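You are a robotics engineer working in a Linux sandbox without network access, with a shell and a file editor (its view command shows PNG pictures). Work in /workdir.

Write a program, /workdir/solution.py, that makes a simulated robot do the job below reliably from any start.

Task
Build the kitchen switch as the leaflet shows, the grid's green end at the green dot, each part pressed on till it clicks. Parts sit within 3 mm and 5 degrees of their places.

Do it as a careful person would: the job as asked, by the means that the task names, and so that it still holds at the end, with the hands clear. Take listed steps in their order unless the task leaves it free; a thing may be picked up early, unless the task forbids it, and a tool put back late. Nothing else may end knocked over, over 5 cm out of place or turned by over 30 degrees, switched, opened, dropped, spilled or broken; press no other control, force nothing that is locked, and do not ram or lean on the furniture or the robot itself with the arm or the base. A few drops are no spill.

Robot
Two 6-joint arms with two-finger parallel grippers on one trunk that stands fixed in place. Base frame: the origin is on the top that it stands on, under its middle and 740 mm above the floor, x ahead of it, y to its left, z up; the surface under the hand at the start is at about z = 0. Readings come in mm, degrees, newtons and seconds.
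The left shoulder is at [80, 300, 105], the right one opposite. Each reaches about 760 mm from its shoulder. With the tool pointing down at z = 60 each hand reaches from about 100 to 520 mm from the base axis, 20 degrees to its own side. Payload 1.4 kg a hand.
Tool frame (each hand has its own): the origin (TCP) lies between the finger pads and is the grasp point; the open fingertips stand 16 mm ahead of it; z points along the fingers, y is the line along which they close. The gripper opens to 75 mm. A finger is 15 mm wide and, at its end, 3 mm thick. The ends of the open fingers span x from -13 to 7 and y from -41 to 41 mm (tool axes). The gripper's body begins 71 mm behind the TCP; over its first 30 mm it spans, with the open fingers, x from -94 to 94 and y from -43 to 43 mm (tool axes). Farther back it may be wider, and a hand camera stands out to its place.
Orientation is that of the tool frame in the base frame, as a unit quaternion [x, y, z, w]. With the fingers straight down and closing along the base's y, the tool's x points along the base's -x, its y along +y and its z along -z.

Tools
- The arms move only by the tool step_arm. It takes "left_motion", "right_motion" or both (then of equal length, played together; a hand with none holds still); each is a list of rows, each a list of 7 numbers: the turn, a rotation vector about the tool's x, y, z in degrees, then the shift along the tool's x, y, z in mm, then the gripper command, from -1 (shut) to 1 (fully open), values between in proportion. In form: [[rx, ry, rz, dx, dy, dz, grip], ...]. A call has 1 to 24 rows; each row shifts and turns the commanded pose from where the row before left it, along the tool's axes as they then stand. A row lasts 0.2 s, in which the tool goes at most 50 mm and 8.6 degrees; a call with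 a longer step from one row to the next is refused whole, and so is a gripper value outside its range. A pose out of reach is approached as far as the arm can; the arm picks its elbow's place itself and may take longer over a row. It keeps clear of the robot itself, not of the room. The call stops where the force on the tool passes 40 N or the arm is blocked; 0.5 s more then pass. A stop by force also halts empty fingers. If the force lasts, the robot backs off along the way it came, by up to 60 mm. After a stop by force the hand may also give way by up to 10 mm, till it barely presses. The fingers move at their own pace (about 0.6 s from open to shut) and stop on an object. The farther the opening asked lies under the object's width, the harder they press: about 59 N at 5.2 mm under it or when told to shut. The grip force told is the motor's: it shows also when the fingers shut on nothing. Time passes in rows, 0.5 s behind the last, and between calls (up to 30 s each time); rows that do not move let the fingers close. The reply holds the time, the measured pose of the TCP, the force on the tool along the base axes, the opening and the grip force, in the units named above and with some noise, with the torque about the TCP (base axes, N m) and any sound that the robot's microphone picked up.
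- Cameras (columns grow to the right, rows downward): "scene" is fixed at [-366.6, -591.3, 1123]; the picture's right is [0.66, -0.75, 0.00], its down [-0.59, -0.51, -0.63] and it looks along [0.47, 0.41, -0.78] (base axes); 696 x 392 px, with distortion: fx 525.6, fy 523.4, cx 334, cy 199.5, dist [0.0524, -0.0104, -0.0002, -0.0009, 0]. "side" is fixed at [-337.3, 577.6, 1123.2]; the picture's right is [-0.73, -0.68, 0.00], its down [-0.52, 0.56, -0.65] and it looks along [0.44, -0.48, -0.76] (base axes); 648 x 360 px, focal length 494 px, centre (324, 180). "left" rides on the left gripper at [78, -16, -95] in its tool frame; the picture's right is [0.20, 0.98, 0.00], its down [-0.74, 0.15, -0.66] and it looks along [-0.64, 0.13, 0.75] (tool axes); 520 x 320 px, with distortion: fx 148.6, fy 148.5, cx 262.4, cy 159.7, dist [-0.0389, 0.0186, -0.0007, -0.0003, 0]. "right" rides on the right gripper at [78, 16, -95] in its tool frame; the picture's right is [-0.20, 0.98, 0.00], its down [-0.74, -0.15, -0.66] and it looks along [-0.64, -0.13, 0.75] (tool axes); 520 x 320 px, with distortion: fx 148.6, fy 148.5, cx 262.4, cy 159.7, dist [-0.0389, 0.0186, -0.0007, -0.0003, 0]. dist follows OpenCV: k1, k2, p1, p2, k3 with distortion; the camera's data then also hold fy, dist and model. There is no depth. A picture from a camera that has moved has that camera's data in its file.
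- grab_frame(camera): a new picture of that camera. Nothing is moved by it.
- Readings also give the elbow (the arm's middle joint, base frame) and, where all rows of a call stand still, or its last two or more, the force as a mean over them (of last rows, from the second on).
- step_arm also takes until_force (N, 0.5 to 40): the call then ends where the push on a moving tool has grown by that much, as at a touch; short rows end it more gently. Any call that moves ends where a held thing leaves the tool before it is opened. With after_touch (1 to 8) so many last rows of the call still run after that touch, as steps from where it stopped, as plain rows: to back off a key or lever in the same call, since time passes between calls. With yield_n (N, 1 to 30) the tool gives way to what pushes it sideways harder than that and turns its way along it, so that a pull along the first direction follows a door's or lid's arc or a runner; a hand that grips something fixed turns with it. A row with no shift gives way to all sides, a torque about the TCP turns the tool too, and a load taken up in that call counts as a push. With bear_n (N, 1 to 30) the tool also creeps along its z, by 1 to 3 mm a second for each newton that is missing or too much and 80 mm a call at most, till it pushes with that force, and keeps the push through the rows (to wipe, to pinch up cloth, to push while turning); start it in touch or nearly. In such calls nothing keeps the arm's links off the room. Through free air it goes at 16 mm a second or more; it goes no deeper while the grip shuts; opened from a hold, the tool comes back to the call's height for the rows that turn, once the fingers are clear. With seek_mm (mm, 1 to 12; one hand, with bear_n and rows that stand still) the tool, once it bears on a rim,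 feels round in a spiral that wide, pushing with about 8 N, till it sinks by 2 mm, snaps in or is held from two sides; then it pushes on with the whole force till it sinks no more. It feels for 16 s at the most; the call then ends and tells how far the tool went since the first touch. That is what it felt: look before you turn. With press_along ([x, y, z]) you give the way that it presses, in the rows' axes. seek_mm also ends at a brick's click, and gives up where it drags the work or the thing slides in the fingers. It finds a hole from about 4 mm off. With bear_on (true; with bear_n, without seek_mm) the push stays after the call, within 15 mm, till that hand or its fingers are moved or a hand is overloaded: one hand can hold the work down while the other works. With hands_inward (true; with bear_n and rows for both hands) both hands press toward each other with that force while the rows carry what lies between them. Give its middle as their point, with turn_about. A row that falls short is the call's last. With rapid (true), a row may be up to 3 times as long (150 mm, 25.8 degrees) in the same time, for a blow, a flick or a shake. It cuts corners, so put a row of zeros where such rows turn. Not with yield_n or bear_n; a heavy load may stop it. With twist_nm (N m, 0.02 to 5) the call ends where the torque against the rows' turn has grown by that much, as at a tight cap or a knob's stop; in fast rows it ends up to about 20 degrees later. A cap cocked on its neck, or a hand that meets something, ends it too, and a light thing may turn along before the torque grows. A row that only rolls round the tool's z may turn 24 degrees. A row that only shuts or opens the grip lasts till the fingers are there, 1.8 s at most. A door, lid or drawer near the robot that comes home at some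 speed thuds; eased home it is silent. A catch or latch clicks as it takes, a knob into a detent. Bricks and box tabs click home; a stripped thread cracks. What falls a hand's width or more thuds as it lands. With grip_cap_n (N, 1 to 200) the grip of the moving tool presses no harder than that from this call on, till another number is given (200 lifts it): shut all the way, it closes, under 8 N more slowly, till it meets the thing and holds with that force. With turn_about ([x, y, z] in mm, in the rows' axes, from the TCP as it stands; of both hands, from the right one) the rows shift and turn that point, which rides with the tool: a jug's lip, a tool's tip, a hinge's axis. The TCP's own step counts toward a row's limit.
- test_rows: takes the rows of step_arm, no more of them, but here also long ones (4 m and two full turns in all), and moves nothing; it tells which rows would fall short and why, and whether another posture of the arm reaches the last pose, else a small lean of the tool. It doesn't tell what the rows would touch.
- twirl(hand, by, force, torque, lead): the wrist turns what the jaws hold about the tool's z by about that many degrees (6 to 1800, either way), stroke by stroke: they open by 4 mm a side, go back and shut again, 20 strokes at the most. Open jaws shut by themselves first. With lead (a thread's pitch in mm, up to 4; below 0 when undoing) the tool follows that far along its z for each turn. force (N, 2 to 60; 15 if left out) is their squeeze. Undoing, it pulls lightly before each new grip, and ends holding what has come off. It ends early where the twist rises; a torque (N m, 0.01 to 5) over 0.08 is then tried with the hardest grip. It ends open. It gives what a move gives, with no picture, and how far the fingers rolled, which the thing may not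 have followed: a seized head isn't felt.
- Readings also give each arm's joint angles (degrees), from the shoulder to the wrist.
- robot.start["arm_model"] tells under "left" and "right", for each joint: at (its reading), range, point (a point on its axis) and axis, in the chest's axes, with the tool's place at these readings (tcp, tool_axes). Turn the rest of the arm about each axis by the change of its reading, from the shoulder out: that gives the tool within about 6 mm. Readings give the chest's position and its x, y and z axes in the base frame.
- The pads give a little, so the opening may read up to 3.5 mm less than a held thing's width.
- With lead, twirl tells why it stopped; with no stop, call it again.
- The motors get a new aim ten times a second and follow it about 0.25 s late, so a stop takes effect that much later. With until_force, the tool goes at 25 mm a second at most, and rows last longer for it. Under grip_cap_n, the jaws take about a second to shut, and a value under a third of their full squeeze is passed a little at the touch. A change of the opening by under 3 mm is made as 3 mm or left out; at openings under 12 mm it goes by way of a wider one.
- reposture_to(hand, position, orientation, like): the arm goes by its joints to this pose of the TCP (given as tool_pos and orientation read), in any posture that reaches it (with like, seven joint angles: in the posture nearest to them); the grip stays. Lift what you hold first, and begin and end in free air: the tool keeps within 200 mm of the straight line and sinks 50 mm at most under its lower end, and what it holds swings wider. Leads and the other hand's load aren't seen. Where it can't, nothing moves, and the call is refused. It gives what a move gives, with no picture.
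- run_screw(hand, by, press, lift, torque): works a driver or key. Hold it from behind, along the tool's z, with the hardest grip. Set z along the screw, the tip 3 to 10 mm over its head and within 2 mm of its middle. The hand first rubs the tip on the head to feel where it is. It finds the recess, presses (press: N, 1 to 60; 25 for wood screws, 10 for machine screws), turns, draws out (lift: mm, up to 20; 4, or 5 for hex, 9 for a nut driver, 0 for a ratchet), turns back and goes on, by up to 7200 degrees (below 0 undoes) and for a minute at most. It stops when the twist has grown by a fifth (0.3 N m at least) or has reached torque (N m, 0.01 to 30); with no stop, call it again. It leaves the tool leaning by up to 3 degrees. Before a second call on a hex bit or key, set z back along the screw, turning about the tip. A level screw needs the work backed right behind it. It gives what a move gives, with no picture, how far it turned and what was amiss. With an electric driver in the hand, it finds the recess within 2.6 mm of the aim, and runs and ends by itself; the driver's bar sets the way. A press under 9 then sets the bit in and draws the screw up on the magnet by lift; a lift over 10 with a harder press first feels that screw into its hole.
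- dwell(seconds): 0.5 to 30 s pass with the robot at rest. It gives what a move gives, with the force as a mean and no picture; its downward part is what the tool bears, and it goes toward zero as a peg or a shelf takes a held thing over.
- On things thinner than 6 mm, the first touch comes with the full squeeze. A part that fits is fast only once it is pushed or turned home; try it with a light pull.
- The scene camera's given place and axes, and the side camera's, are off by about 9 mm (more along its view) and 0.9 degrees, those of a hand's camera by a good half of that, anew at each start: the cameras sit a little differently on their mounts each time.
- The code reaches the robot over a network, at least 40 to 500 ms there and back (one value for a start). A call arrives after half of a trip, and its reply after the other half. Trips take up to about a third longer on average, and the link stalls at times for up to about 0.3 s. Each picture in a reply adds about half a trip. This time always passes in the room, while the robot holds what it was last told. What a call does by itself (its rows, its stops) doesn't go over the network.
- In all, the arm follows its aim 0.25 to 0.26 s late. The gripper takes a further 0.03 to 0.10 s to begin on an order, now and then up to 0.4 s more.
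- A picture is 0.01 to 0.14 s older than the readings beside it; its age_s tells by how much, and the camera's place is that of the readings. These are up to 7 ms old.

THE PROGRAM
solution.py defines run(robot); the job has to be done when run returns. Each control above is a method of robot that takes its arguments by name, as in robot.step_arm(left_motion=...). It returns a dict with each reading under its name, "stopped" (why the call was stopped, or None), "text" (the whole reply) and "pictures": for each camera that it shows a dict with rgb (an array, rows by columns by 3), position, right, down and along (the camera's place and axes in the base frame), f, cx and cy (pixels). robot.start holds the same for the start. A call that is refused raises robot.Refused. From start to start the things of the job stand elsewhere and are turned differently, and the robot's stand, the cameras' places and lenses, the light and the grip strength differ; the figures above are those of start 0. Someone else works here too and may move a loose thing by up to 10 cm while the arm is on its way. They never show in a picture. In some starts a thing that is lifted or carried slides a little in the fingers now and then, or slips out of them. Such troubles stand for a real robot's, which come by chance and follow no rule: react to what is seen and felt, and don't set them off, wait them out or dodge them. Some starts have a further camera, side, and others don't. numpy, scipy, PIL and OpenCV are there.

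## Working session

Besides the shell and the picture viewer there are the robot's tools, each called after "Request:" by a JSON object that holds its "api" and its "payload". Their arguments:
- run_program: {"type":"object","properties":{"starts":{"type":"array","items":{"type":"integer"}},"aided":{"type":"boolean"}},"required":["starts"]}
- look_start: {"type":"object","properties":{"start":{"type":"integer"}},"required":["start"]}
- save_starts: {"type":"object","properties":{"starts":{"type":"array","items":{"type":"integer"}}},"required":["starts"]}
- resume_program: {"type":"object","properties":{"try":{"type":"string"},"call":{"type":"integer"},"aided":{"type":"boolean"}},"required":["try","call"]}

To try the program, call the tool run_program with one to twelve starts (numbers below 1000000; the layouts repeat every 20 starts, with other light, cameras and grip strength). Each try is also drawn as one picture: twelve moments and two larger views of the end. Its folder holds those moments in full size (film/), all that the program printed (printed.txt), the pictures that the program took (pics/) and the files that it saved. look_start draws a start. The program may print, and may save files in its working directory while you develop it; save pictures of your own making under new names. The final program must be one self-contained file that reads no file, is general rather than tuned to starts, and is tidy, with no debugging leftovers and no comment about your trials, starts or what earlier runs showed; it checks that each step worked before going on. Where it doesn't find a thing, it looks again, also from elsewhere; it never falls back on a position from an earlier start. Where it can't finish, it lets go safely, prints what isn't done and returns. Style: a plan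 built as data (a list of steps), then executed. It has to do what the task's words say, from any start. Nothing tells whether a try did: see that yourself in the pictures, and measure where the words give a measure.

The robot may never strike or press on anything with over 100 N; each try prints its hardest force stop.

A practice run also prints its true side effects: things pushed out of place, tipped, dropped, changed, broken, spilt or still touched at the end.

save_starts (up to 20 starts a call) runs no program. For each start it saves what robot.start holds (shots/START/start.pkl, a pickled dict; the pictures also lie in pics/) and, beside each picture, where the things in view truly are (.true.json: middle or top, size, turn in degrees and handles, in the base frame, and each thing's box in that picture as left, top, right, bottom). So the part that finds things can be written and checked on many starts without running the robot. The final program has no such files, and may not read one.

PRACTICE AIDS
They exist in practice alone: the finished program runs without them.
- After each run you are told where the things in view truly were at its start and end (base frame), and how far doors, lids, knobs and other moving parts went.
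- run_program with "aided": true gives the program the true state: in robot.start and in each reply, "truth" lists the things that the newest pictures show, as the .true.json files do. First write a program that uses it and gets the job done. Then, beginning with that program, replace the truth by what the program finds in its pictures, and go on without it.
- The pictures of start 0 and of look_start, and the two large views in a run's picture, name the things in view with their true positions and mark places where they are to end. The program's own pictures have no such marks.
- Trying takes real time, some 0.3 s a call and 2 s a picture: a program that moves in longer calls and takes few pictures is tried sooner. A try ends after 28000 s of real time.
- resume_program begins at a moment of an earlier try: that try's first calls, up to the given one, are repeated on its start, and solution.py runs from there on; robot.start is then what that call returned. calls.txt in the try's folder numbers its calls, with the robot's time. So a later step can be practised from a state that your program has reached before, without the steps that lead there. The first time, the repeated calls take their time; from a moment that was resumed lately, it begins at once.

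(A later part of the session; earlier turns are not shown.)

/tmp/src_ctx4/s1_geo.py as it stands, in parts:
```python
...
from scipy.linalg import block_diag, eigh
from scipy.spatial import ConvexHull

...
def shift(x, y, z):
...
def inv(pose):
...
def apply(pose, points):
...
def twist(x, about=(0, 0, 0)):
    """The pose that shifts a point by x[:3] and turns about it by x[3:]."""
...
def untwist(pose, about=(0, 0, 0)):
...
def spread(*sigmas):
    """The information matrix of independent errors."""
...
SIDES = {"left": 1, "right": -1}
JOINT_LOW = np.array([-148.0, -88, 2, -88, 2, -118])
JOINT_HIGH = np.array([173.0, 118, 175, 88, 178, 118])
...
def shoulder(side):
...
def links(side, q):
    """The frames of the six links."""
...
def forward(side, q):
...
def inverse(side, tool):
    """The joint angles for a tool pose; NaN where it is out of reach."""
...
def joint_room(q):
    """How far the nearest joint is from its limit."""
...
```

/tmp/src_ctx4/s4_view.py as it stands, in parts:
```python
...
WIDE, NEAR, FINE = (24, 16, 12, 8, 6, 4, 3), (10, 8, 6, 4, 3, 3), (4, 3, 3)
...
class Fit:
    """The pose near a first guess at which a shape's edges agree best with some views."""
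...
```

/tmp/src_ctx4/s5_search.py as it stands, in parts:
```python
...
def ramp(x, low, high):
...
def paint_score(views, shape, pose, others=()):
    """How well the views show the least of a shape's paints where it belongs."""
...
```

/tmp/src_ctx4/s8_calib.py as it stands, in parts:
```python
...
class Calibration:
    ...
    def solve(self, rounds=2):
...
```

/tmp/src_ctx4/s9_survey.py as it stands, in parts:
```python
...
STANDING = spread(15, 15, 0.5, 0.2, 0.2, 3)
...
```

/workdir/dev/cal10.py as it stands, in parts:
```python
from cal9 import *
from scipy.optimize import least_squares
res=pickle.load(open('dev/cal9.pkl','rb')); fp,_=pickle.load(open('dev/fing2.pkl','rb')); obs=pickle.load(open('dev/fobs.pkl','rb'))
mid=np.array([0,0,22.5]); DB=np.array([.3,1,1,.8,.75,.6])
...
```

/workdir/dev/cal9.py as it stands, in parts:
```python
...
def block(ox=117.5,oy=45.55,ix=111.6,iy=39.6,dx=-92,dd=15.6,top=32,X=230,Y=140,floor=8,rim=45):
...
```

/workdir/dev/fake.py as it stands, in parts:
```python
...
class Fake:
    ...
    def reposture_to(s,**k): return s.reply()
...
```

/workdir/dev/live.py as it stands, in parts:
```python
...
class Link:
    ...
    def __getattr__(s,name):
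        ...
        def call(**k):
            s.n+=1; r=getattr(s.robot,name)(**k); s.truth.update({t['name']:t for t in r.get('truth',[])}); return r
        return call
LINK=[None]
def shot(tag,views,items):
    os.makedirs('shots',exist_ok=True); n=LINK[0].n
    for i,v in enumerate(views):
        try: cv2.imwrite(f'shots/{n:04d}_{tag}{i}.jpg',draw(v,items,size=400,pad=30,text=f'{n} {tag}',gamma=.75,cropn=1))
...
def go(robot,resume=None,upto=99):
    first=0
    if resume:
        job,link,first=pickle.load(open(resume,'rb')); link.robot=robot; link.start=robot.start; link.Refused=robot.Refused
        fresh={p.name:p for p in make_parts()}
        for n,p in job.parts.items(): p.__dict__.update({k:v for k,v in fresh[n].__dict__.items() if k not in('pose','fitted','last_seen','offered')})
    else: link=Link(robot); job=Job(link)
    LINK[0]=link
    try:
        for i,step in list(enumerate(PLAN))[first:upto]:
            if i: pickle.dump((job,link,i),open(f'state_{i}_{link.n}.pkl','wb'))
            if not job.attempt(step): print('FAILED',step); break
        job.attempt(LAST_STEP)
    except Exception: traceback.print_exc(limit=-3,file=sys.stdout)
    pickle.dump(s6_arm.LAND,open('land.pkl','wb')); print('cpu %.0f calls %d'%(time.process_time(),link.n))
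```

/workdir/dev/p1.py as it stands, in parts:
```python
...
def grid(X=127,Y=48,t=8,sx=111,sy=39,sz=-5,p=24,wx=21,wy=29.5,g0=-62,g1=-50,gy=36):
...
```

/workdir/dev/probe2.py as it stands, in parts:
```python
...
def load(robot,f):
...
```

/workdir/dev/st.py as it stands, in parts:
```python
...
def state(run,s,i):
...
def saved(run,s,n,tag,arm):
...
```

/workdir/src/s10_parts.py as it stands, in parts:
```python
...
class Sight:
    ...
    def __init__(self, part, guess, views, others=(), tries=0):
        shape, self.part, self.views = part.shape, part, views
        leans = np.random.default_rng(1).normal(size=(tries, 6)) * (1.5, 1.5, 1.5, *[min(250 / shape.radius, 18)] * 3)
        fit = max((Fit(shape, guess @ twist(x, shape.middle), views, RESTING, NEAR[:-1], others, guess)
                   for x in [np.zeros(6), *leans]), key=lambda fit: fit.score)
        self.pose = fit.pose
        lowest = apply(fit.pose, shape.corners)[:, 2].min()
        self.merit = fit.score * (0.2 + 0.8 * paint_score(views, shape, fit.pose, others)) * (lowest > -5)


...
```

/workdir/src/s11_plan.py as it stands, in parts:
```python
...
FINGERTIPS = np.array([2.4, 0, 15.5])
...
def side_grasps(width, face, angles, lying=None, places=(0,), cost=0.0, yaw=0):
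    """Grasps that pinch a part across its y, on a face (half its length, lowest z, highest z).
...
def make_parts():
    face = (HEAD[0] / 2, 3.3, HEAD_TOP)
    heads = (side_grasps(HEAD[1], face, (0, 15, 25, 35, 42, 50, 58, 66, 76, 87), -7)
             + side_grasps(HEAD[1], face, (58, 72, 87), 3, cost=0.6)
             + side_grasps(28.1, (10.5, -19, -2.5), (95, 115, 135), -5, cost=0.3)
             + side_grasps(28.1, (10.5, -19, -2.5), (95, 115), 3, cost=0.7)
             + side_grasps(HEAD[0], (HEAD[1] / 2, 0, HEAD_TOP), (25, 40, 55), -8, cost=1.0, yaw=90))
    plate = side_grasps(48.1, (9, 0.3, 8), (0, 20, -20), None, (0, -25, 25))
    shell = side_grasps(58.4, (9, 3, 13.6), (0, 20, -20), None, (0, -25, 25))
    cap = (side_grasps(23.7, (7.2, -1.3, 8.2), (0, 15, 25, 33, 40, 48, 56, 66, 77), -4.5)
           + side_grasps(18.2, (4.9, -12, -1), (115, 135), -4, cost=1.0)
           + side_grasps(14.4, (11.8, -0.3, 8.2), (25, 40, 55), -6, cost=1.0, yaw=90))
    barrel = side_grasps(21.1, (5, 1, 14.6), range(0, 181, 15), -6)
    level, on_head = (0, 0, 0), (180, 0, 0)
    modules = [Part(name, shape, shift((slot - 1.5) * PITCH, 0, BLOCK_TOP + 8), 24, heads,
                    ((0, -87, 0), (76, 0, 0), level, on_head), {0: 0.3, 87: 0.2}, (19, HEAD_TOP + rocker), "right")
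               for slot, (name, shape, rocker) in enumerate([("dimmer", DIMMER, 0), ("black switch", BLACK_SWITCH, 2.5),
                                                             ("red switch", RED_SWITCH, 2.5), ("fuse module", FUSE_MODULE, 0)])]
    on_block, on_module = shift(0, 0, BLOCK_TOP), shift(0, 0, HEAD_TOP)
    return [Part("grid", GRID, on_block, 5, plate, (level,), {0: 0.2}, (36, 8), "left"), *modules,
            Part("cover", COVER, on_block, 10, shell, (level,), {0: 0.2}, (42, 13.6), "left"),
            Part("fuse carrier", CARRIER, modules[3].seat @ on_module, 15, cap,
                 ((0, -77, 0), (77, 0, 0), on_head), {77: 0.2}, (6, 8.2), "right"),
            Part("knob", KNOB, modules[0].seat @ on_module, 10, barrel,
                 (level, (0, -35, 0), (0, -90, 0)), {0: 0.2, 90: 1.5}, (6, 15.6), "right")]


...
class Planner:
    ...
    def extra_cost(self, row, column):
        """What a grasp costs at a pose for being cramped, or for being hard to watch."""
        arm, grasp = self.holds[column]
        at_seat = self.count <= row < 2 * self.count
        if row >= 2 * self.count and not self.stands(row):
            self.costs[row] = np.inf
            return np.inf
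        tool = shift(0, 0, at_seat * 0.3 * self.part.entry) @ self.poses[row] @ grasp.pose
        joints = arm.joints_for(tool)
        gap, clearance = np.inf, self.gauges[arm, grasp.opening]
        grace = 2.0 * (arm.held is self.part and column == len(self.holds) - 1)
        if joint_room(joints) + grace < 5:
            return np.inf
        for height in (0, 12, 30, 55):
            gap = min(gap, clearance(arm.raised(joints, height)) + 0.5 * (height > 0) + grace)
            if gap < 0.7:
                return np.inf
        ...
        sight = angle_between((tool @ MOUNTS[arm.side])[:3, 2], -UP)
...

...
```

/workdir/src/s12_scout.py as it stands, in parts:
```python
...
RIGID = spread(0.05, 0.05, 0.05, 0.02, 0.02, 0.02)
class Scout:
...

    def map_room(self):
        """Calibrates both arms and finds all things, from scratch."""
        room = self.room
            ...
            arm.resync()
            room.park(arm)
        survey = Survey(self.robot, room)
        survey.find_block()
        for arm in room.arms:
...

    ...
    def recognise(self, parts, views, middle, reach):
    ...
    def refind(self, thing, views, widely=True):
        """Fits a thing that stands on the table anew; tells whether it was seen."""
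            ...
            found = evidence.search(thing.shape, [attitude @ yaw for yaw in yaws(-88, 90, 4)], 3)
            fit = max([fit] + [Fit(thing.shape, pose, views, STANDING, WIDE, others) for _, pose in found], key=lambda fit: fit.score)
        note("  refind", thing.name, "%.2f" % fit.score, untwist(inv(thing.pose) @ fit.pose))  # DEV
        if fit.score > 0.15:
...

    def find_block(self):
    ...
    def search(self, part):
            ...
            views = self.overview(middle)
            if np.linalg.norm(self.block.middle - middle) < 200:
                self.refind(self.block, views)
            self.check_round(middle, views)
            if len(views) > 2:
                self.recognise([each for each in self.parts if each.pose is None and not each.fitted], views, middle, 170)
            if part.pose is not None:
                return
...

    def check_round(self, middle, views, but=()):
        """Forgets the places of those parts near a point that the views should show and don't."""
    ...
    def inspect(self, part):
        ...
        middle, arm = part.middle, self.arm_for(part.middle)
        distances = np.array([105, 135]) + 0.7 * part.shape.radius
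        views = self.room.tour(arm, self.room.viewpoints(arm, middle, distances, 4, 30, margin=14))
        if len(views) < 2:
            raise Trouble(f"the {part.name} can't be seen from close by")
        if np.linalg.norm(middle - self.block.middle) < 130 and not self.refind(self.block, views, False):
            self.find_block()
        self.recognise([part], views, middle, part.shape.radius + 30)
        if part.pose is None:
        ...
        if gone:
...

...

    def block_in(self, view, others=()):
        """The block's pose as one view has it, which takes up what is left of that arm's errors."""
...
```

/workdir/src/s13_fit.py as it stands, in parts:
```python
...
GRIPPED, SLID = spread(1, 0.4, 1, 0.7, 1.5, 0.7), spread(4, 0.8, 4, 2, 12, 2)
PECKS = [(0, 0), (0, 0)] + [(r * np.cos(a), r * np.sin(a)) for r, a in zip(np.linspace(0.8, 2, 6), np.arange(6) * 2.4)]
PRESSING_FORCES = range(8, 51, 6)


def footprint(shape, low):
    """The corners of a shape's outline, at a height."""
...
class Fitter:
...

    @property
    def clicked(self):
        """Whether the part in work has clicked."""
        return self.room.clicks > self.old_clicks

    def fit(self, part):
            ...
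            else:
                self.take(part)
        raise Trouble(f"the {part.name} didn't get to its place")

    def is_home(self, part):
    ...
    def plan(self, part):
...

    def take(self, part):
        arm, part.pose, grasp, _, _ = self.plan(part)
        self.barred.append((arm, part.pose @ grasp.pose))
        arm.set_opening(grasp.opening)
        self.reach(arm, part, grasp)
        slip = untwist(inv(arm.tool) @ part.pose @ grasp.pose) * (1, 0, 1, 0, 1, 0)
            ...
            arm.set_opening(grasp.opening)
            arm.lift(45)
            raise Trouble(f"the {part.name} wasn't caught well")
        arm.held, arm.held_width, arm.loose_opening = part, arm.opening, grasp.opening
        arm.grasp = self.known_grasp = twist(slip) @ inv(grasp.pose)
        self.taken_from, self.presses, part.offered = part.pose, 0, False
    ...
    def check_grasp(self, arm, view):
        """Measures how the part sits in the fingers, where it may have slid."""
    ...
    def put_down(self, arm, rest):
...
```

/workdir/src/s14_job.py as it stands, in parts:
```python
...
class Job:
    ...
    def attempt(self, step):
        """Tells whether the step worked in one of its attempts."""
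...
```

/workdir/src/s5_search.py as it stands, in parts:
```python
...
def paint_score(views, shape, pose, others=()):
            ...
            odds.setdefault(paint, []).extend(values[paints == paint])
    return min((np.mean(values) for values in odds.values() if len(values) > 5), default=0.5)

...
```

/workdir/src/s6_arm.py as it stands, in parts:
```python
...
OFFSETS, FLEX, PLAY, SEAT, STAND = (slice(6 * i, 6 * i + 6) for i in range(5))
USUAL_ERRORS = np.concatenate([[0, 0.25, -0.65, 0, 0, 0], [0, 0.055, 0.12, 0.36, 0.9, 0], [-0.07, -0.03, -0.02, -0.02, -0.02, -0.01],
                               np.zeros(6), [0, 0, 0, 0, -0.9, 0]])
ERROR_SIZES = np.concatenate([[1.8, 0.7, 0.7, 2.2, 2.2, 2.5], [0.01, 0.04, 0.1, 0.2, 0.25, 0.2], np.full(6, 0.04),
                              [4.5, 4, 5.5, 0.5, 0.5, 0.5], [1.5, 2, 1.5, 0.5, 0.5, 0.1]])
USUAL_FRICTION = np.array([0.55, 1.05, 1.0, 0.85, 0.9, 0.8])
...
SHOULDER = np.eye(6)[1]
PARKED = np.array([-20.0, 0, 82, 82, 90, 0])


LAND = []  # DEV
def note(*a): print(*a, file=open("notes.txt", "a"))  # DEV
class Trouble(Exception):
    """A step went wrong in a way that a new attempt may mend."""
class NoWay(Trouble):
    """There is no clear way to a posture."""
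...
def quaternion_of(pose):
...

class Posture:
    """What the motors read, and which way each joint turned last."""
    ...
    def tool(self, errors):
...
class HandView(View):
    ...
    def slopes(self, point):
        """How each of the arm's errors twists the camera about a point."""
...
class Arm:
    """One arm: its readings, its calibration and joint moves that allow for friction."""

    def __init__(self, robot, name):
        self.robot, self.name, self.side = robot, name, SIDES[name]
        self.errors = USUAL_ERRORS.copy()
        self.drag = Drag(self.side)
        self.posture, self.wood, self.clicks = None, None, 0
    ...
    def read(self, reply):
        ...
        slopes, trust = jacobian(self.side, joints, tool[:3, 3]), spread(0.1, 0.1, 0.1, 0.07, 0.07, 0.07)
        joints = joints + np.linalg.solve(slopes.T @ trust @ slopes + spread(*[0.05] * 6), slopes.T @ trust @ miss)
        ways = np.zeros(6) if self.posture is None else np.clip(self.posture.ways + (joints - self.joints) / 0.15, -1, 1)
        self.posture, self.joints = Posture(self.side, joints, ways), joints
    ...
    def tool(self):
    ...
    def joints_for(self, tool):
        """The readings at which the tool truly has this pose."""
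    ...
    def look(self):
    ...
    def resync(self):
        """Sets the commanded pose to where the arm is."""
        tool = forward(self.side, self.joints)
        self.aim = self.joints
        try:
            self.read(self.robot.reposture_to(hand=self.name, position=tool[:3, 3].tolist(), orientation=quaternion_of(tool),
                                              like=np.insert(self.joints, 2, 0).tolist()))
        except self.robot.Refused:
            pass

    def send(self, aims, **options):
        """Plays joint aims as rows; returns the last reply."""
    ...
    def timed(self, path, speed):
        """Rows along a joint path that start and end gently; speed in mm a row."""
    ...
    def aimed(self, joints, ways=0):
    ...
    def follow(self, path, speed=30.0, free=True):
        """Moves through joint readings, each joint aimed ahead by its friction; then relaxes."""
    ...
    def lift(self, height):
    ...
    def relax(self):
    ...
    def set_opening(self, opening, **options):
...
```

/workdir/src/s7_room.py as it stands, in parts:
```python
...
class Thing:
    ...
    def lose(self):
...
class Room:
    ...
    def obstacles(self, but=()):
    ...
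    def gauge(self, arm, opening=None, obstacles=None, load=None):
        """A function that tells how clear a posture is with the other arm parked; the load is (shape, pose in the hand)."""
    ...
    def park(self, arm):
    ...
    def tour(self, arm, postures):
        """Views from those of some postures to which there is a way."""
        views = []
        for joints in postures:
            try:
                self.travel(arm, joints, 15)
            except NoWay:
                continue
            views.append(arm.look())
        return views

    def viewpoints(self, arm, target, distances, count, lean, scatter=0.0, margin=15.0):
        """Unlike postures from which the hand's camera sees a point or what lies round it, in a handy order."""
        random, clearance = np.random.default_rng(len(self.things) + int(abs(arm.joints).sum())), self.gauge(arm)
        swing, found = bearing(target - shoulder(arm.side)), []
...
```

```bash
cd /workdir; cp -r src /tmp/src_ctx6; python3 - <<'E'
import re
def sub(f,a,b,n=1):
    s=open(f).read(); assert s.count(a)>=1,(f,a); open(f,'w').write(s.replace(a,b,n))
sub('src/s1_geo.py',"JOINT_LOW = np.array([-148.0, -88, 2, -88, 2, -118])","JOINT_LOW = np.array([-148.0, -88, 25, -88, 2, -118])")
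sub('src/s1_geo.py',"from scipy.spatial import ConvexHull","from scipy.optimize import least_squares\nfrom scipy.spatial import ConvexHull")
f='src/s6_arm.py'
sub(f,"np.zeros(6), [0, 0, 0, 0, -0.9, 0]])","np.zeros(12)])")
sub(f,"[1.5, 2, 1.5, 0.5, 0.5, 0.1]])","[1, 1, 1, 0.25, 0.25, 0.1]])")
sub(f,"""PARKED = np.array([-20.0, 0, 82, 82, 90, 0])
""","""PARKED = np.array([-20.0, 0, 82, 82, 90, 0])
SWEEPS = ((0, -8), (1, -12), (0, -32), (1, -30), (0, 10), (1, 0), (0, -20))
""")
sub(f,'''    """One arm: its readings, its calibration and joint moves that allow for friction."""
''','''    """One arm: its readings, its calibration and joint moves that allow for friction.

    The readings are told in a frame that is a little off the motors' own: `base` leads from it to theirs.
    """
''')
sub(f,"        self.errors = USUAL_ERRORS.copy()\n","        self.errors, self.base = USUAL_ERRORS.copy(), np.eye(4)\n")
sub(f,"""        joints = joints + np.linalg.solve(slopes.T @ trust @ slopes + spread(*[0.05] * 6), slopes.T @ trust @ miss)
""","""        self.told = joints + np.linalg.solve(slopes.T @ trust @ slopes + spread(*[0.05] * 6), slopes.T @ trust @ miss)
        joints = moved_by(self.base, self.side, self.told)
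""")
sub(f,'''class Posture:''','''def moved_by(motion, side, joints):
    """The joint angles at which the tool has made a motion."""
    moved = inverse(side, motion @ forward(side, joints))
    return joints if np.isnan(moved).any() else moved


class Posture:''')
sub(f,"""        tool = forward(self.side, self.joints)
        self.aim = self.joints
        try:
            self.read(self.robot.reposture_to(hand=self.name, position=tool[:3, 3].tolist(), orientation=quaternion_of(tool),
                                              like=np.insert(self.joints, 2, 0).tolist()))
        except self.robot.Refused:
            pass
""","""        tool = forward(self.side, self.told)
        self.aim = self.joints
        try:
            self.read(self.robot.reposture_to(hand=self.name, position=tool[:3, 3].tolist(), orientation=quaternion_of(tool),
                                              like=np.insert(self.told, 2, 0).tolist()))
        except self.robot.Refused:
            pass

    def find_base(self):
        \"\"\"Turns single joints of the parked arm; friction holds the others, so in the motors' frame they stand still.\"\"\"
        def base(x):
            return twist(np.r_[x, 0], shoulder(self.side))

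        def misses(x):
            turns = [np.delete(np.diff([moved_by(base(x), self.side, told) for told in ends], axis=0), j) for j, ends in sweeps]
            return np.concatenate([*np.divide(turns, 0.08), x / (25, 25, 25, 3, 3)])

        sweeps, x = [], np.zeros(5)
        for joint, angle in SWEEPS:
            before, step = self.told, np.eye(6)[joint] * (angle - self.joints[joint])
            path = self.timed([self.joints, self.joints + step], 25)
            self.send([self.aimed(row, np.sign(step)) for row in (*path, path[-1], path[-1])])
            sweeps.append((joint, (before, self.told)))
            x = least_squares(misses, x, loss="cauchy", x_scale=(5, 5, 5, 1, 1)).x
            change, self.base = base(x) @ inv(self.base), base(x)
            self.aim, self.joints = (moved_by(change, self.side, joints) for joints in (self.aim, self.joints))
            note("  base", x, np.abs(misses(x)).max(), misses(x)[-10:-5])  # DEV
        self.relax()
""")
sub('src/s12_scout.py',"""            room.park(arm)
        survey""","""            room.park(arm)
            arm.find_base()
        survey""")
E
python3 - <<'E'
import sys;sys.path[:0]=['/workdir/dev']
from st import *
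import json
for q in ([-20,0],[-8,0],[-8,-12],[-32,-12],[-32,-30],[10,-30],[10,0]):
    Q=PARKED.copy();Q[:2]=q; T=forward(1,Q); print(q,T[:3,3],T[:3,2], apply(T,MOUNTS[1][:3,3]), links(1,Q)[2,:3,3])
for s in range(20):
    t=json.load(open(glob.glob(f'/workdir/shots/{s}/pics/*scene.true.json')[0]))
    t=t if isinstance(t,list) else t['things']
    d={x['name']:x for x in t}
    g=d.get('switch grid'); b=d.get('switch frame board'); c=d.get('grid cover')
    if s==0: print(g,list(d))
    print(s,*[(x['centre'],x.get('tilt')) if x else None for x in (g,c)])
E
```

```text
[-20, 0] [321.43 395.15 219.39] [ 0.26  0.09 -0.96] [231.97 345.56 288.73] [ 78.79 306.84 369.  ]
[-8, 0] [335.5  338.72 219.39] [ 0.27  0.04 -0.96] [237.68 308.81 288.73] [ 79.81 302.78 369.  ]
[-8, -12] [306.36 334.62 270.58] [ 0.46  0.07 -0.88] [196.45 303.02 317.4 ] [ 25.45 295.14 363.23]
[-32, -12] [270.98 431.83 270.58] [ 0.4   0.25 -0.88] [183.43 358.26 317.4 ] [ 30.41 281.51 363.23]
[-32, -30] [218.09 398.79 333.17] [ 0.61  0.38 -0.69] [122.97 320.48 342.71] [-34.98 240.65 333.63]
[10, -30] [243.58 267.63 333.17] [ 0.71 -0.12 -0.69] [120.5  273.09 342.71] [-50.3  319.45 333.63]
[10, 0] [333.98 251.69 219.39] [ 0.27 -0.05 -0.96] [231.71 253.48 288.73] [ 79.7  296.53 369.  ]
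{'name': 'switch grid', 'centre': [424.0, 296.0, 17.0], 'size': [127.0, 48.0, 13.0], 'yaw': -108.0, 'tilt': 15, 'foot_top_z': [0.0, 33.0], 'box': [271, 125, 305, 151]} ['switch mounting block', 'switch grid', 'dimmer module', 'black switch module', 'red switch module', 'fuse module', 'switch cover plate', 'fuse carrier', 'dimmer knob', 'switch module board', 'switch frame board', 'switch leaflet']
0 ([424.0, 296.0, 17.0], 15) None
1 ([388.0, 257.0, 16.0], 0) None
2 ([418.0, 374.0, 17.0], 6) None
3 ([343.0, 311.0, 18.0], 3) None
4 ([394.0, 260.0, 14.0], 8) None
5 ([374.0, 393.0, 16.0], 0) None
6 ([364.0, 132.0, 19.0], 0) None
7 ([384.0, 277.0, 18.0], 3) None
8 ([430.0, 181.0, 16.0], 0) None
9 ([432.0, 200.0, 16.0], 0) None
10 ([387.0, 172.0, 17.0], 6) None
11 ([402.0, 144.0, 18.0], 14) None
12 ([381.0, 284.0, 18.0], 3) None
13 ([396.0, 324.0, 19.0], 0) None
14 ([346.0, 244.0, 18.0], 17) None
15 ([374.0, 264.0, 18.0], 18) None
16 ([413.0, 183.0, 18.0], 17) None
17 ([387.0, 178.0, 17.0], 8) None
18 ([388.0, 218.0, 19.0], 0) None
19 ([417.0, 365.0, 12.0], 5) None
```

```bash
cd /workdir; cat > /tmp/t1.py <<'E'
import sys;sys.path[:0]=['/workdir/dev']
from st import *
for run,s in (('016',6),('016',13),('016',0),('016',1),('016',2),('016',3),('016',12)):
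    job,link=state(run,s,1); arm=job.room.arms[0]; board=job.scout.boards[arm]
    fi=sorted(glob.glob(f'runs/{run}_start{s}/shots/*_inspect.pkl'))[0]; fg=sorted(glob.glob(f'runs/{run}_start{s}/shots/*_grasp.pkl'))[0]
    V0,P0=saved(run,s,int(fi.split('/')[-1][:4]),'inspect',arm); V,P=saved(run,s,int(fg.split('/')[-1][:4]),'grasp',arm)
    others=[(GRID,P[0]),(BLOCK,job.scout.block.pose)]
    hung=P[0]@inv(P0[0])@board.pose
    a=Fit(board.shape,board.pose,V,STANDING,WIDE,others,slack=RIGID); b=Fit(board.shape,hung,V,spread(3,3,3,4,4,2),WIDE,others,slack=RIGID)
    c=Fit(board.shape,board.pose,V0,STANDING,NEAR,[(GRID,P0[0])])
    print(s,'rel',untwist(inv(board.pose)@P0[0]),'stand %.2f hung %.2f | insp %.2f'%(a.score,b.score,c.score),untwist(inv(board.pose)@a.pose)[[0,1,5]],untwist(inv(hung)@b.pose),untwist(inv(board.pose)@c.pose)[[0,1,5]])
E
python3 /tmp/t1.py
```

```text
6 rel [-0.78 50.39 17.6   0.09  0.09  0.07] stand 0.08 hung 0.36 | insp 0.32 [ 6.87 -6.97 -1.26] [-0.36 -0.26 -1.85  0.88 -0.44  0.15] [-0.23  0.82  0.04]
13 rel [-0.63 49.58 18.85 -0.38  0.4   0.23] stand 0.04 hung 0.26 | insp 0.25 [ 0.79 -4.24  0.51] [-2.48 -0.89  0.76  0.49 -0.44  0.77] [-0.53 -1.36 -0.03]
0 rel [-58.26  86.99  15.7  -14.73  -1.51 -21.25] stand 0.46 hung 0.11 | insp 0.30 [ 0.36 -0.45 -0.13] [-6.77  5.81  5.18  6.61 -0.61 -0.59] [-0.58 -0.04 -0.07]
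1 rel [-35.13 100.51  14.97   0.32  -2.35 154.4 ] stand 0.30 hung 0.04 | insp 0.17 [-0.53 -0.18 -0.47] [ 1.46 -5.02 -0.54  4.73 -0.   -1.14] [-5.49 -1.12 -0.06]
2 rel [-10.32  90.04  16.93  -5.98   0.56 -15.07] stand 0.24 hung 0.09 | insp 0.30 [-3.42  0.6   0.9 ] [ 0.46  3.13 -2.47 -2.16 -4.55  1.12] [-0.61 -1.21  0.05]
3 rel [-47.15  47.91  18.16   0.93   3.04  21.36] stand 0.33 hung 0.06 | insp 0.32 [ 2.99  0.57 -0.25] [-0.17  3.22  0.61  2.16 -0.41 -2.36] [-0.85  0.69 -0.01]
12 rel [ 45.04  61.62  17.32  -3.64  -1.63 170.63] stand 0.33 hung 0.09 | insp 0.37 [-0.33 -0.46 -0.04] [ 0.56 -0.32 -4.26  1.84 -0.55  0.29] [-0.07 -0.23 -0.22]
```

```bash
cd /workdir; python3 - <<'E'
def sub(f,a,b,n=1):
    s=open(f).read(); assert s.count(a)>=1,(f,a); open(f,'w').write(s.replace(a,b,n))
sub('src/s5_search.py',"""    return min((np.mean(values) for values in odds.values() if len(values) > 5), default=0.5)""",
"""    few = 5 + 0.05 * sum(map(len, odds.values()))
    return min((np.mean(values) for values in odds.values() if len(values) > few), default=0.5)""")
sub('src/s10_parts.py',"""        self.merit = fit.score * (0.2 + 0.8 * paint_score(views, shape, fit.pose, others)) * (lowest > -5)""",
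"""        shown = ramp(np.median([match.share for match in fit.matches]), 0.05, 0.3)
        self.merit = fit.score * (0.2 + 0.8 * paint_score(views, shape, fit.pose, others)) * shown * (lowest > -5)""")
f='src/s11_plan.py'
sub(f,"((0, -77, 0), (77, 0, 0), on_head)","((0, -77, 0), (77, 0, 0), level, on_head)")
sub(f,"""        if joint_room(joints) + grace < 5:
            return np.inf
""","""        if joint_room(joints) + grace < 5:
            return np.inf
        if at_seat and joint_room(arm.joints_for(shift(0, 0, 0.7 * self.part.entry) @ tool)) + grace < 4:
            return np.inf
""")
sub(f,"""        tool = shift(0, 0, at_seat * 0.3 * self.part.entry) @ self.poses[row] @ grasp.pose
        joints = arm.joints_for(tool)
        gap, clearance = np.inf, self.gauges[arm, grasp.opening]
        grace = 2.0 * (arm.held is self.part and column == len(self.holds) - 1)
""","""        grace = 2.0 * (arm.held is self.part and column == len(self.holds) - 1)
        tool = shift(0, 0, 0.3 * self.part.entry if at_seat else grace) @ self.poses[row] @ grasp.pose
        joints = arm.joints_for(tool)
        gap, clearance = np.inf, self.gauges[arm, grasp.opening]
""")
f='src/s12_scout.py'
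sub(f,"""            fit = max([fit] + [Fit(thing.shape, pose, views, STANDING, WIDE, others) for _, pose in found], key=lambda fit: fit.score)
""","""            rival = max((Fit(thing.shape, pose, views, STANDING, WIDE, others) for _, pose in found), key=lambda fit: fit.score)
            fit = rival if rival.score > 1.3 * fit.score else fit
""")
sub(f,"""            if np.linalg.norm(self.block.middle - middle) < 200:
                self.refind(self.block, views)
            self.check_round(middle, views)
            if len(views) > 2:
                self.recognise([each for each in self.parts if each.pose is None and not each.fitted], views, middle, 170)
""","""            if len(views) < 3:
                continue
            for thing in (self.block, *self.boards.values()):
                if np.linalg.norm(thing.middle - middle) < 200:
                    self.refind(thing, views)
            self.check_round(middle, views)
            self.recognise([each for each in self.parts if each.pose is None and not each.fitted], views, middle, 170)
""")
sub(f,"""        distances = np.array([105, 135]) + 0.7 * part.shape.radius
        views = self.room.tour(arm, self.room.viewpoints(arm, middle, distances, 4, 30, margin=14))
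        if len(views) < 2:
            raise Trouble(f"the {part.name} can't be seen from close by")
        if np.linalg.norm(middle - self.block.middle) < 130 and not self.refind(self.block, views, False):
            self.find_block()
""","""        views = []
        for distances in np.array([(105, 135), (135, 190)]) + 0.7 * part.shape.radius:
            if len(views) < 3:
                views += self.room.tour(arm, self.room.viewpoints(arm, middle, distances, 4 - len(views), 30, margin=14))
        if len(views) < 2:
            part.lose()
            raise Trouble(f"the {part.name} can't be seen from close by")
        if np.linalg.norm(middle - self.block.middle) < 130 and not self.refind(self.block, views, False):
            self.find_block()
        if part.shape is GRID and not part.offered:
            self.refind(self.frame_board, views, False)
""")
sub(f,"""    def map_room(self):""","""    @property
    def frame_board(self):
        return self.boards[self.room.arms[0]]

    def map_room(self):""")
sub(f,"""    def block_in(self""","""    def wedged(self, part):
        \"\"\"Whether a part is the grid and sits between the ribs of its board, which clamp it.\"\"\"
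        pose = inv(self.frame_board.pose) @ part.pose
        return part.shape is GRID and (np.abs(pose[:3, 3] - (0, 45, 15)) < (7, 40, 7)).all() and abs(pose[0, 0]) > 0.99

    def board_follows(self, grid, taken_from, view):
        \"\"\"Whether a view shows the board hanging on the lifted grid rather than standing on the table.\"\"\"
        board, others = self.frame_board, [(grid.shape, grid.pose), (self.block.shape, self.block.pose)]
        stands = Fit(board.shape, board.pose, [view], STANDING, WIDE, others, slack=RIGID)
        hangs = Fit(board.shape, grid.pose @ inv(taken_from) @ board.pose, [view], spread(3, 3, 3, 4, 4, 2), WIDE, others, slack=RIGID)
        note("   board stands %.2f hangs %.2f" % (stands.score, hangs.score))  # DEV
        return hangs.score > max(1.5 * stands.score, 0.15)

    def block_in(self""")
f='src/s13_fit.py'
sub(f,"""PRESSING_FORCES = range(8, 51, 6)
""","""PRESSING_FORCES = range(8, 51, 6)
PRYING_GRASPS = side_grasps(48.1, (9, -6.7, 8), (0,))
PRYING_WAY = ((0, 0), (5, -5), (15, -5), (25, -5), (36, -5), (36, 12), (18, 20), (0, 28), (0, 45))  # roll and height
""")
sub(f,"""            else:
                self.take(part)
""","""            elif self.scout.wedged(part):
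                self.pry(part)
            else:
                self.take(part)
""")
sub(f,"""    def take(self, part):
        arm, part.pose, grasp, _, _ = self.plan(part)
        self.barred.append((arm, part.pose @ grasp.pose))
        arm.set_opening(grasp.opening)
""","""    def grip(self, arm, part, grasp):
        self.barred.append((arm, part.pose @ grasp.pose))
        arm.set_opening(grasp.opening)
""")
sub(f,"""        arm.lift(45)
        self.check_grasp(arm, arm.look())
        self.barred.pop()
""","""
    def check_lift(self, arm):
        part, view = arm.held, arm.look()
        self.check_grasp(arm, view)
        if part.shape is GRID and self.scout.board_follows(part, self.taken_from, view):
            self.put_down(arm, self.taken_from)
            raise Trouble("the board came along with the grid")
        self.barred.pop()

    def take(self, part):
        arm, part.pose, grasp, _, _ = self.plan(part)
        self.grip(arm, part, grasp)
        arm.lift(45)
        self.check_lift(arm)

    def pry(self, grid):
        \"\"\"Takes the grid out from between the ribs by rolling it toward the board's long side, which holds the board down.\"\"\"
        def way(arm, grasp):
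            side = np.sign((inv(grid.pose) @ board.pose)[1, 3])
            return [arm.joints_for(shift(0, 0, height) @ grid.pose @ twist(np.array([0, 0, 0, -side * roll, 0, 0]), (0, 26 * side, -8)) @ grasp)
                    for roll, height in PRYING_WAY]

        def ease(arm, grasp):
            path, clearance = way(arm, grasp.pose), self.room.gauge(arm, grasp.opening, self.room.obstacles([grid, board]))
            return min(*map(joint_room, path), *(3 * clearance(joints) for joints in path), 20) - grasp.cost

        board = self.scout.frame_board
        arm, grasp = max(itertools.product(self.room.arms, PRYING_GRASPS), key=lambda pair: ease(*pair))
        note("  pry", arm.name, ease(arm, grasp))  # DEV
        if ease(arm, grasp) < -20:
            raise NoWay("there is no room to pry the grid loose")
        self.grip(arm, grid, grasp)
        arm.follow(way(arm, inv(arm.grasp))[1:], 7, free=False)
        self.check_lift(arm)
""")
# harness: log what moves
f='dev/live.py'
sub(f,"""s.n+=1; r=getattr(s.robot,name)(**k); s.truth.update({t['name']:t for t in r.get('truth',[])}); return r""",
"""s.n+=1; r=getattr(s.robot,name)(**k)
            for t in r.get('truth',[]):
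                o=s.truth.get(t['name'])
                if o and t['name']!=NAMES.get(NOW[0]) and 'centre' in t and 'centre' in o and np.linalg.norm(np.subtract(o['centre'],t['centre']))>4: note('MOVED',t['name'],o['centre'],t['centre'],o.get('yaw'),t.get('yaw'))
                s.truth[t['name']]=t
            return r""")
sub(f,"LINK=[None]\n","""LINK=[None]; NOW=[None]
NAMES={'grid':'switch grid','dimmer':'dimmer module','black switch':'black switch module','red switch':'red switch module','fuse module':'fuse module','cover':'switch cover plate','fuse carrier':'fuse carrier','knob':'dimmer knob'}
""")
sub(f,"""            if not job.attempt(step): print('FAILED',step); break
""","""            NOW[0]=step.subject
            if not job.attempt(step): print('FAILED',step); break
            if i==0:
                note('WORLD',job.scout.block.middle-link.truth['switch mounting block']['centre'],*[(a.errors[STAND],a.errors[OFFSETS]) for a in job.room.arms])
""")
sub('dev/sum','TROUBLE|SLID|>> ','TROUBLE|SLID|MOVED|>> ')
E
python3 - <<'E'
import sys;sys.path[:0]=['/workdir/dev']
from st import *
for g in PRYING_GRASPS: print(apply(g.pose,FINGERTIPS),g.opening,g.cost)
for g in make_parts()[0].grasps[:6]: print(apply(g.pose,FINGERTIPS),g.opening,g.cost)
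E
```

```text
[-4.5  0.  -4.7] 64.6 0.0
[-4.5  0.  -4.7] 58.1 0.3
[ 4.5  0.  -4.7] 64.6 0.0
[ 4.5  0.  -4.7] 58.1 0.3
[-3.   0.   2.3] 64.6 0.0
[-3.   0.   2.3] 58.1 0.3
[-28.    0.    2.3] 64.6 0.1
[-28.    0.    2.3] 58.1 0.4
[22.   0.   2.3] 64.6 0.1
[22.   0.   2.3] 58.1 0.4
```

```bash
cd /workdir; python3 - <<'E'
def sub(f,a,b,n=1):
    s=open(f).read(); assert s.count(a)>=1,(f,a); open(f,'w').write(s.replace(a,b,n))
f='src/s13_fit.py'
sub(f,"if ease(arm, grasp) < -20:","if ease(arm, grasp) < -8:")
sub(f,"arm.follow(way(arm, inv(arm.grasp))[1:], 7, free=False)","arm.follow(np.clip(way(arm, inv(arm.grasp))[1:], JOINT_LOW + 1, JOINT_HIGH - 1), 7, free=False)")
E
cat > solution.py <<'E'
import sys;sys.path[:0]=['/workdir/dev']
import live
def run(robot): live.go(robot,upto=2)
E
```

```text
(no output)
```

Request:
{"api": "run_program", "payload": {"starts": [6,13,18,1], "aided": true}}

```text
start 6: the program ran to its end; ended at 736 s after 258 calls; force stops 0; side effects: none; picture: runs/024_start6/film.png
truly, at the start (base frame, mm): switch mounting block middle [249.0, -115.0, 23.0], turned -30.0 degrees; switch grid middle [364.0, 132.0, 19.0], turned -94.0 degrees; dimmer module middle [341.0, -484.0, 19.0], turned -104.0 degrees; black switch module middle [299.0, -399.0, 20.0], turned 134.0 degrees; red switch module middle [373.0, -295.0, 20.0], turned 110.0 degrees; fuse module middle [412.0, -486.0, 17.0], turned -78.0 degrees; switch cover plate middle [279.0, 222.0, 16.0], turned 92.0 degrees; fuse carrier middle [420.0, -405.0, 16.0], turned 101.0 degrees; dimmer knob middle [225.0, -257.0, 10.0], turned -178.0 degrees; switch module board middle [319.0, -377.0, 13.0], turned -89.0 degrees; switch leaflet middle [583.0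, -222.0, 133.0], turned -93.0 degrees; switch frame board middle [314.0, 135.0, 9.0], turned -94.0 degrees
truly, at the end (base frame, mm): switch mounting block middle [249.0, -115.0, 23.0], turned -30.0 degrees; switch grid middle [249.0, -115.0, 47.0], turned -30.0 degrees; dimmer module middle [341.0, -484.0, 19.0], turned -104.0 degrees; black switch module middle [299.0, -399.0, 20.0], turned 134.0 degrees; red switch module middle [373.0, -295.0, 20.0], turned 110.0 degrees; fuse module middle [412.0, -486.0, 17.0], turned -78.0 degrees; switch cover plate middle [295.0, 224.0, 16.0], turned 93.0 degrees; fuse carrier middle [420.0, -405.0, 16.0], turned 101.0 degrees; dimmer knob middle [225.0, -257.0, 10.0], turned -178.0 degrees; switch module board middle [319.0, -377.0, 13.0], turned -89.0 degrees; switch frame board middle [338.0, 137.0, 9.0], turned -93.0 degrees; switch leaflet middle [583.0, -222.0, 133.0], turned -93.0 degrees
fit grid: the grid slipped out of the fingers
cpu 112 calls 258

start 13: the program ran to its end; ended at 874 s after 309 calls; force stops 0; side effects: none; picture: runs/024_start13/film.png
truly, at the start (base frame, mm): switch mounting block middle [258.0, 47.0, 23.0], turned -164.0 degrees; switch grid middle [396.0, 324.0, 19.0], turned -96.0 degrees; dimmer module middle [313.0, -242.0, 21.0], turned 28.0 degrees; black switch module middle [237.0, -107.0, 20.0], turned -92.0 degrees; red switch module middle [315.0, -181.0, 20.0], turned -66.0 degrees; fuse module middle [416.0, -294.0, 16.0], turned -87.0 degrees; switch cover plate middle [265.0, 348.0, 16.0], turned -13.0 degrees; fuse carrier middle [240.0, -153.0, 16.0], turned 7.0 degrees; dimmer knob middle [368.0, -68.0, 10.0], turned -171.0 degrees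; switch frame board middle [346.0, 330.0, 9.0], turned -96.0 degrees; switch module board middle [320.0, -185.0, 13.0], turned -87.0 degrees; switch leaflet middle [603.0, 123.0, 133.0], turned -91.0 degrees
truly, at the end (base frame, mm): switch mounting block middle [258.0, 47.0, 23.0], turned -164.0 degrees; switch grid middle [258.0, 47.0, 47.0], turned -164.0 degrees; dimmer module middle [313.0, -242.0, 21.0], turned 28.0 degrees; black switch module middle [237.0, -107.0, 20.0], turned -92.0 degrees; red switch module middle [315.0, -181.0, 20.0], turned -66.0 degrees; fuse module middle [416.0, -294.0, 16.0], turned -87.0 degrees; switch cover plate middle [287.0, 348.0, 16.0], turned -14.0 degrees; fuse carrier middle [240.0, -153.0, 16.0], turned 7.0 degrees; dimmer knob middle [368.0, -68.0, 10.0], turned -171.0 degrees; switch frame board middle [378.0, 328.0, 9.0], turned -98.0 degrees; switch module board middle [320.0, -185.0, 13.0], turned -87.0 degrees; switch leaflet middle [603.0, 123.0, 133.0], turned -91.0 degrees
fit grid: the grid slipped out of the fingers
fit grid: the grid slipped out of the fingers
cpu 116 calls 309

start 18: the program ran to its end; ended at 94 s after 39 calls; force stops 0; side effects: none; picture: runs/024_start18/film.png
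truly, at the start (base frame, mm): switch mounting block middle [236.0, 19.0, 23.0], turned 144.0 degrees; switch grid middle [388.0, 218.0, 19.0], turned 157.0 degrees; dimmer module middle [415.0, -337.0, 19.0], turned -76.0 degrees; black switch module middle [434.0, -262.0, 20.0], turned 46.0 degrees; red switch module middle [319.0, -147.0, 20.0], turned -164.0 degrees; fuse module middle [327.0, -287.0, 20.0], turned 112.0 degrees; switch cover plate middle [243.0, 266.0, 16.0], turned -89.0 degrees; fuse carrier middle [259.0, -181.0, 16.0], turned -26.0 degrees; dimmer knob middle [439.0, -172.0, 17.0], turned 171.0 degrees; switch frame board middle [336.0, 288.0, 9.0], turned -98.0 degrees; switch module board middle [330.0, -230.0, 13.0], turned -90.0 degrees; switch leaflet middle [576.0, 38.0, 133.0], turned -90.0 degrees
truly, at the end (base frame, mm): switch mounting block middle [236.0, 19.0, 23.0], turned 144.0 degrees; switch grid middle [388.0, 218.0, 19.0], turned 157.0 degrees; dimmer module middle [415.0, -337.0, 19.0], turned -76.0 degrees; black switch module middle [434.0, -262.0, 20.0], turned 46.0 degrees; red switch module middle [319.0, -147.0, 20.0], turned -164.0 degrees; fuse module middle [327.0, -287.0, 20.0], turned 112.0 degrees; switch cover plate middle [243.0, 266.0, 16.0], turned -89.0 degrees; fuse carrier middle [259.0, -181.0, 16.0], turned -26.0 degrees; dimmer knob middle [439.0, -172.0, 17.0], turned 171.0 degrees; switch module board middle [330.0, -230.0, 13.0], turned -90.0 degrees
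Traceback (most recent call last):
  File "/workdir/src/s12_scout.py", line 33, in map_room
    survey.calibrate(arm)
    ~~~~~~~~~~~~~~~~^^^^^
  File "/workdir/src/s9_survey.py", line 77, in calibrate
    calibration.sight_fingers(narrow)
    ~~~~~~~~~~~~~~~~~~~~~~~~~^^^^^^^^
  File "/workdir/src/s8_calib.py", line 88, in sight_fingers
    still = copy.copy(views[0])
                      ~~~~~^^^
IndexError: list index out of range
cpu 16 calls 39

start 1: the program ran to its end; ended at 537 s after 185 calls; force stops 0; side effects: none; picture: runs/024_start1/film.png
truly, at the start (base frame, mm): switch mounting block middle [244.0, -83.0, 23.0], turned 154.0 degrees; switch grid middle [388.0, 257.0, 16.0], turned 71.0 degrees; dimmer module middle [227.0, -416.0, 21.0], turned -19.0 degrees; black switch module middle [433.0, -424.0, 20.0], turned -98.0 degrees; red switch module middle [425.0, -290.0, 20.0], turned 41.0 degrees; fuse module middle [327.0, -432.0, 20.0], turned -123.0 degrees; switch cover plate middle [221.0, 241.0, 16.0], turned 44.0 degrees; fuse carrier middle [276.0, -352.0, 16.0], turned 166.0 degrees; dimmer knob middle [222.0, -314.0, 17.0], turned 29.0 degrees; switch module board middle [331.0, -337.0, 13.0], turned -90.0 degrees; switch frame board middle [292.0, 212.0, 9.0], turned -84.0 degrees; switch leaflet middle [561.0, 8.0, 133.0], turned -88.0 degrees
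truly, at the end (base frame, mm): switch mounting block middle [244.0, -83.0, 23.0], turned 154.0 degrees; switch grid middle [244.0, -83.0, 47.0], turned 154.0 degrees; dimmer module middle [227.0, -416.0, 21.0], turned -19.0 degrees; black switch module middle [433.0, -424.0, 20.0], turned -98.0 degrees; red switch module middle [425.0, -290.0, 20.0], turned 41.0 degrees; fuse module middle [327.0, -432.0, 20.0], turned -123.0 degrees; switch cover plate middle [221.0, 241.0, 16.0], turned 44.0 degrees; fuse carrier middle [276.0, -352.0, 16.0], turned 166.0 degrees; dimmer knob middle [222.0, -314.0, 17.0], turned 29.0 degrees; switch module board middle [331.0, -337.0, 13.0], turned -90.0 degrees; switch frame board middle [292.0, 212.0, 9.0], turned -84.0 degrees
cpu 76 calls 185
```

```bash
cd /workdir; for s in 6 18; do dev/n 024 $s 0 100 "bore|recognised"; done; dev/n 024 6 100 190 "push|descend"; grep -h WORLD runs/024_*/notes.txt
```

```text
 0 STEP survey table
 3 base [11.17 -2.77 -0. -0.65 -0.17] 0.44671035697921335 [0.02 0.03 -0.06 -0.02 0.03]
 4 base [10.26 -2.59 -4.25 -0.32 -0.02] 0.6796497963533876 [-0.24 0.01 -0.13 0.05 0.1]
 5 base [10.57 -2.35 -3.78 -0.25 -0.41] 1.0722351358094073 [-0.31 0.02 -0.48 0.45 -0.29]
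 6 base [10.78 -2.27 -2.65 -0.31 -0.49] 4.4652944162370645 [-4.47 0.32 0.5 0.31 1.2]
 7 base [10.58 -2.04 -2.91 -0.22 -0.55] 4.667060393319655 [1.69 -1.2 -0.17 -0.21 -0.12]
 8 base [10.46 -2.06 -2.99 -0.25 -0.53] 5.180015288260265 [-0.27 -0.13 0.14 0.07 -0.22]
 9 base [10.49 -1.87 -2.95 -0.22 -0.54] 5.204663169347157 [-0.21 0.3 -0.97 1.95 0.13]
 13 base [8.9 -2.3 0.03 -0. -0.47] 0.9018747249124104 [0.04 0.06 0.9 -0.04 0.04]
 14 base [7.42 -2.66 -6.06 -0.14 -0.3] 0.8567536390632569 [-0.35 0.01 -0.19 0.18 0.62]
 15 base [8.4 -1.77 -4.56 -0.04 -0.46] 1.2640712474027538 [1.22 -1.26 -0.06 0.37 -0.4]
 16 base [7.76 -1.29 -6.2 -0.02 -0.34] 6.46783687119763 [-6.47 -0. -0.37 0.26 -0.47]
 17 base [8.27 -0.52 -5.8 0.04 -0.52] 7.038424680971156 [-3.49 0.11 0.17 -0.62 0.51]
 18 base [8.55 -0.47 -6.62 0.04 -0.56] 7.141261779062935 [0.46 0.39 -0.11 -3.67 -1.97]
 19 base [8.58 -0.4 -6.58 0.06 -0.56] 7.189663223200826 [-0.34 -0.25 0.47 0.05 -0.82]
 85 board 0.38291944202472034
 0 STEP survey table
 3 base [-8.07 2.63 0.01 -0.04 -0.91] 0.5555760460199011 [0.05 0.01 0.56 -0.02 -0.01]
 4 base [-11.33 1.45 -2.49 -0.14 -0.67] 1.4504201993722543 [0.35 0.06 -0.42 -0.35 -0.36]
 5 base [-8.68 1.34 2.45 -0.11 -1.09] 2.0578787299491808 [1.15 -0.36 1.23 0.59 -0.06]
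 6 base [-9.01 0.84 -1.27 -0.09 -0.94] 1.607862912134017 [1.04 -0.22 -0.21 -0.78 -0.85]
 7 base [-9.16 1.56 -0.81 -0.05 -0.78] 2.4731261301647933 [0.22 -0.69 -0.59 -0.19 1.05]
 8 base [-9.47 1.85 -1.71 -0.03 -0.75] 2.582639729373959 [0.29 0.05 0.26 -0.89 0.01]
 9 base [-9.5 2.18 -1.81 0.01 -0.75] 3.9241215555788855 [-0.77 0.56 0. 3.92 0.62]
 13 base [3.11 -1.3 0.01 -0. -0.18] 0.48670750230854765 [-0.03 -0.03 -0.49 -0.01 0.02]
 14 base [2.63 -1.63 -4.04 -0.04 -0.13] 0.4986491642069879 [-0.32 0. -0.1 0.32 0.33]
 15 base [3.53 -1.51 -2.58 -0.06 -0.39] 0.7962225447915472 [0.16 -0.25 0.07 0.6 -0.46]
 16 base [3.21 -1.63 -3.56 -0.02 -0.41] 0.8207242605458323 [-0.29 -0.19 -0.11 0.32 0.68]
 17 base [2.83 -1.95 -3.9 -0.09 -0.39] 1.1762304506947665 [0.18 -0.25 -0.16 0.13 -0.46]
 18 base [2.93 -1.64 -4.09 -0.05 -0.41] 1.2036778119035139 [-0.45 0.13 -0.02 0.73 0.49]
 19 base [2.99 -1.46 -3.99 -0.03 -0.42] 1.5733302742175326 [0.2 -0.28 0.7 1.57 -0.33]
 36 >> left hand out of reach, approached as far as the arm can: row 15 (row 15: joint 4 at its end (1 is at the shoulder); short by 28.0 mm and 4.0 degrees)
 135 board 0.2705446476158039
 135 leaflet 0.44860986746020715
 135 recognised grid 0.32 (([364.9 , 131.81, 18.92]), 0)
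 135 recognised cover 0.57 (([279.13, 222.58, 16.7]), 1)
 135 recognised dimmer 0.25 (([341.15, -483.63, 20.11]), 62)
 135 recognised black switch 0.33 (([299.17, -399.1 , 20.81]), 87)
 135 recognised red switch 0.31 (([373.19, -295. , 21.31]), 86)
 135 recognised fuse module 0.07 None
 135 recognised fuse carrier 0.26 (([421.83, -405.3 , 14.45]), 68)
 135 recognised knob 0.41 (([225.06, -257.63, 10.81]), 82)
 135 WORLD [-0.17 -0.46 -0.45] (([0.02, 0.21, 0.41, 0.04, -0.31, -0.]), ([0.29, 0.44, -0.93, 2.65, 0.54, -2.76])) (([0.02, -0.24, 0.67, -0.18, 
 135 STEP fit grid
 144 refind board 0.46 [0.25 1.34 -0.45 0.01 0.17 0.04]
 144 recognised grid 0.37 (([364.91, 131.54, 19.29]), 1)
 144 HOME? grid 0.37 272.9 -27.3 63.3 False 0
 144 pry left 6.222098697589091
 148 spot 0.51 0.96 [0.05 0.4 -0.06 0.71 0.27 0.35]
 150 land 2 0.60
 153 spot 0.53 0.96 [0.03 0.46 -0.2 -0.57 0.25 0.2]
 153 miss [-0.33 0.93 0.72]
 154 opening 47.2 48.1
 155 MOVED switch cover plate [279.0, 222.0, 16.0] [300.0, 221.0, 16.0] 92.0 93.0
 155 MOVED switch frame board [315.0, 135.0, 9.0] [343.0, 135.0, 9.0] -94.0 -93.0
 155 >> stopped in row 20 (left hand): the held thing left the tool; the commanded pose is now the measured one
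 156 TROUBLE the grid slipped out of the fingers
 156 STEP fit grid
 175 refind board 0.34 [-2.23 30.3 -0.51 0.12 -0.41 0.65]
 175 gone cover 0.029975441138138867
 175 recognised grid 0.33 (([395.38, 131.7 , 19.84]), 2)
 175 recognised fuse module 0.00 None
 175 recognised cover 0.51 (([302.54, 220.69, 16.42]), 0)
 184 refind board 0.40 [1.06 1.41 -0.56 -0.19 -0.09 -0.18]
 184 recognised grid 0.32 (([396.16, 130.96, 19.23]), 3)
 184 HOME? grid 0.32 287.1 -27.3 62.7 False 0
 184 pry left 2.2923429951756917
 187 spot 0.52 0.96 [-0.42 0.41 0.05 1.65 0.19 0.23]
 189 land 2 0.29
 127 WORLD [ 0.03 -0.11 -0.45] (array([-0.03,  0.22,  1.63,  0.19, -0.27, -0.  ]), array([ 0.89,  0.57, -1.22, -0.04,  3.14, -3.26])) (array([ 0.05, -0.21,  0.48, -0.18, -0.33, -0.  ]), array([-0.27,  0.19, -0.98, -2.14, -0.14, -3.43]))
 126 WORLD [-0.09  0.56 -0.45] (array([-0.03,  0.25,  0.53,  0.33,  0.  , -0.  ]), array([ 0.08, -0.17, -0.9 ,  0.07,  0.59, -1.27])) (array([ 0.04, -0.24,  0.82, -0.1 , -0.11, -0.  ]), array([-1.01,  0.11, -1.17,  2.57, -2.24,  4.59]))
 135 WORLD [-0.17 -0.46 -0.45] (array([ 0.02,  0.21,  0.41,  0.04, -0.31, -0.  ]), array([ 0.29,  0.44, -0.93,  2.65,  0.54, -2.76])) (array([ 0.02, -0.24,  0.67, -0.18, -0.1 ,  0.  ]), array([ 0.77, -0.21, -1.15,  3.03,  2.83,  5.3 ]))
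```

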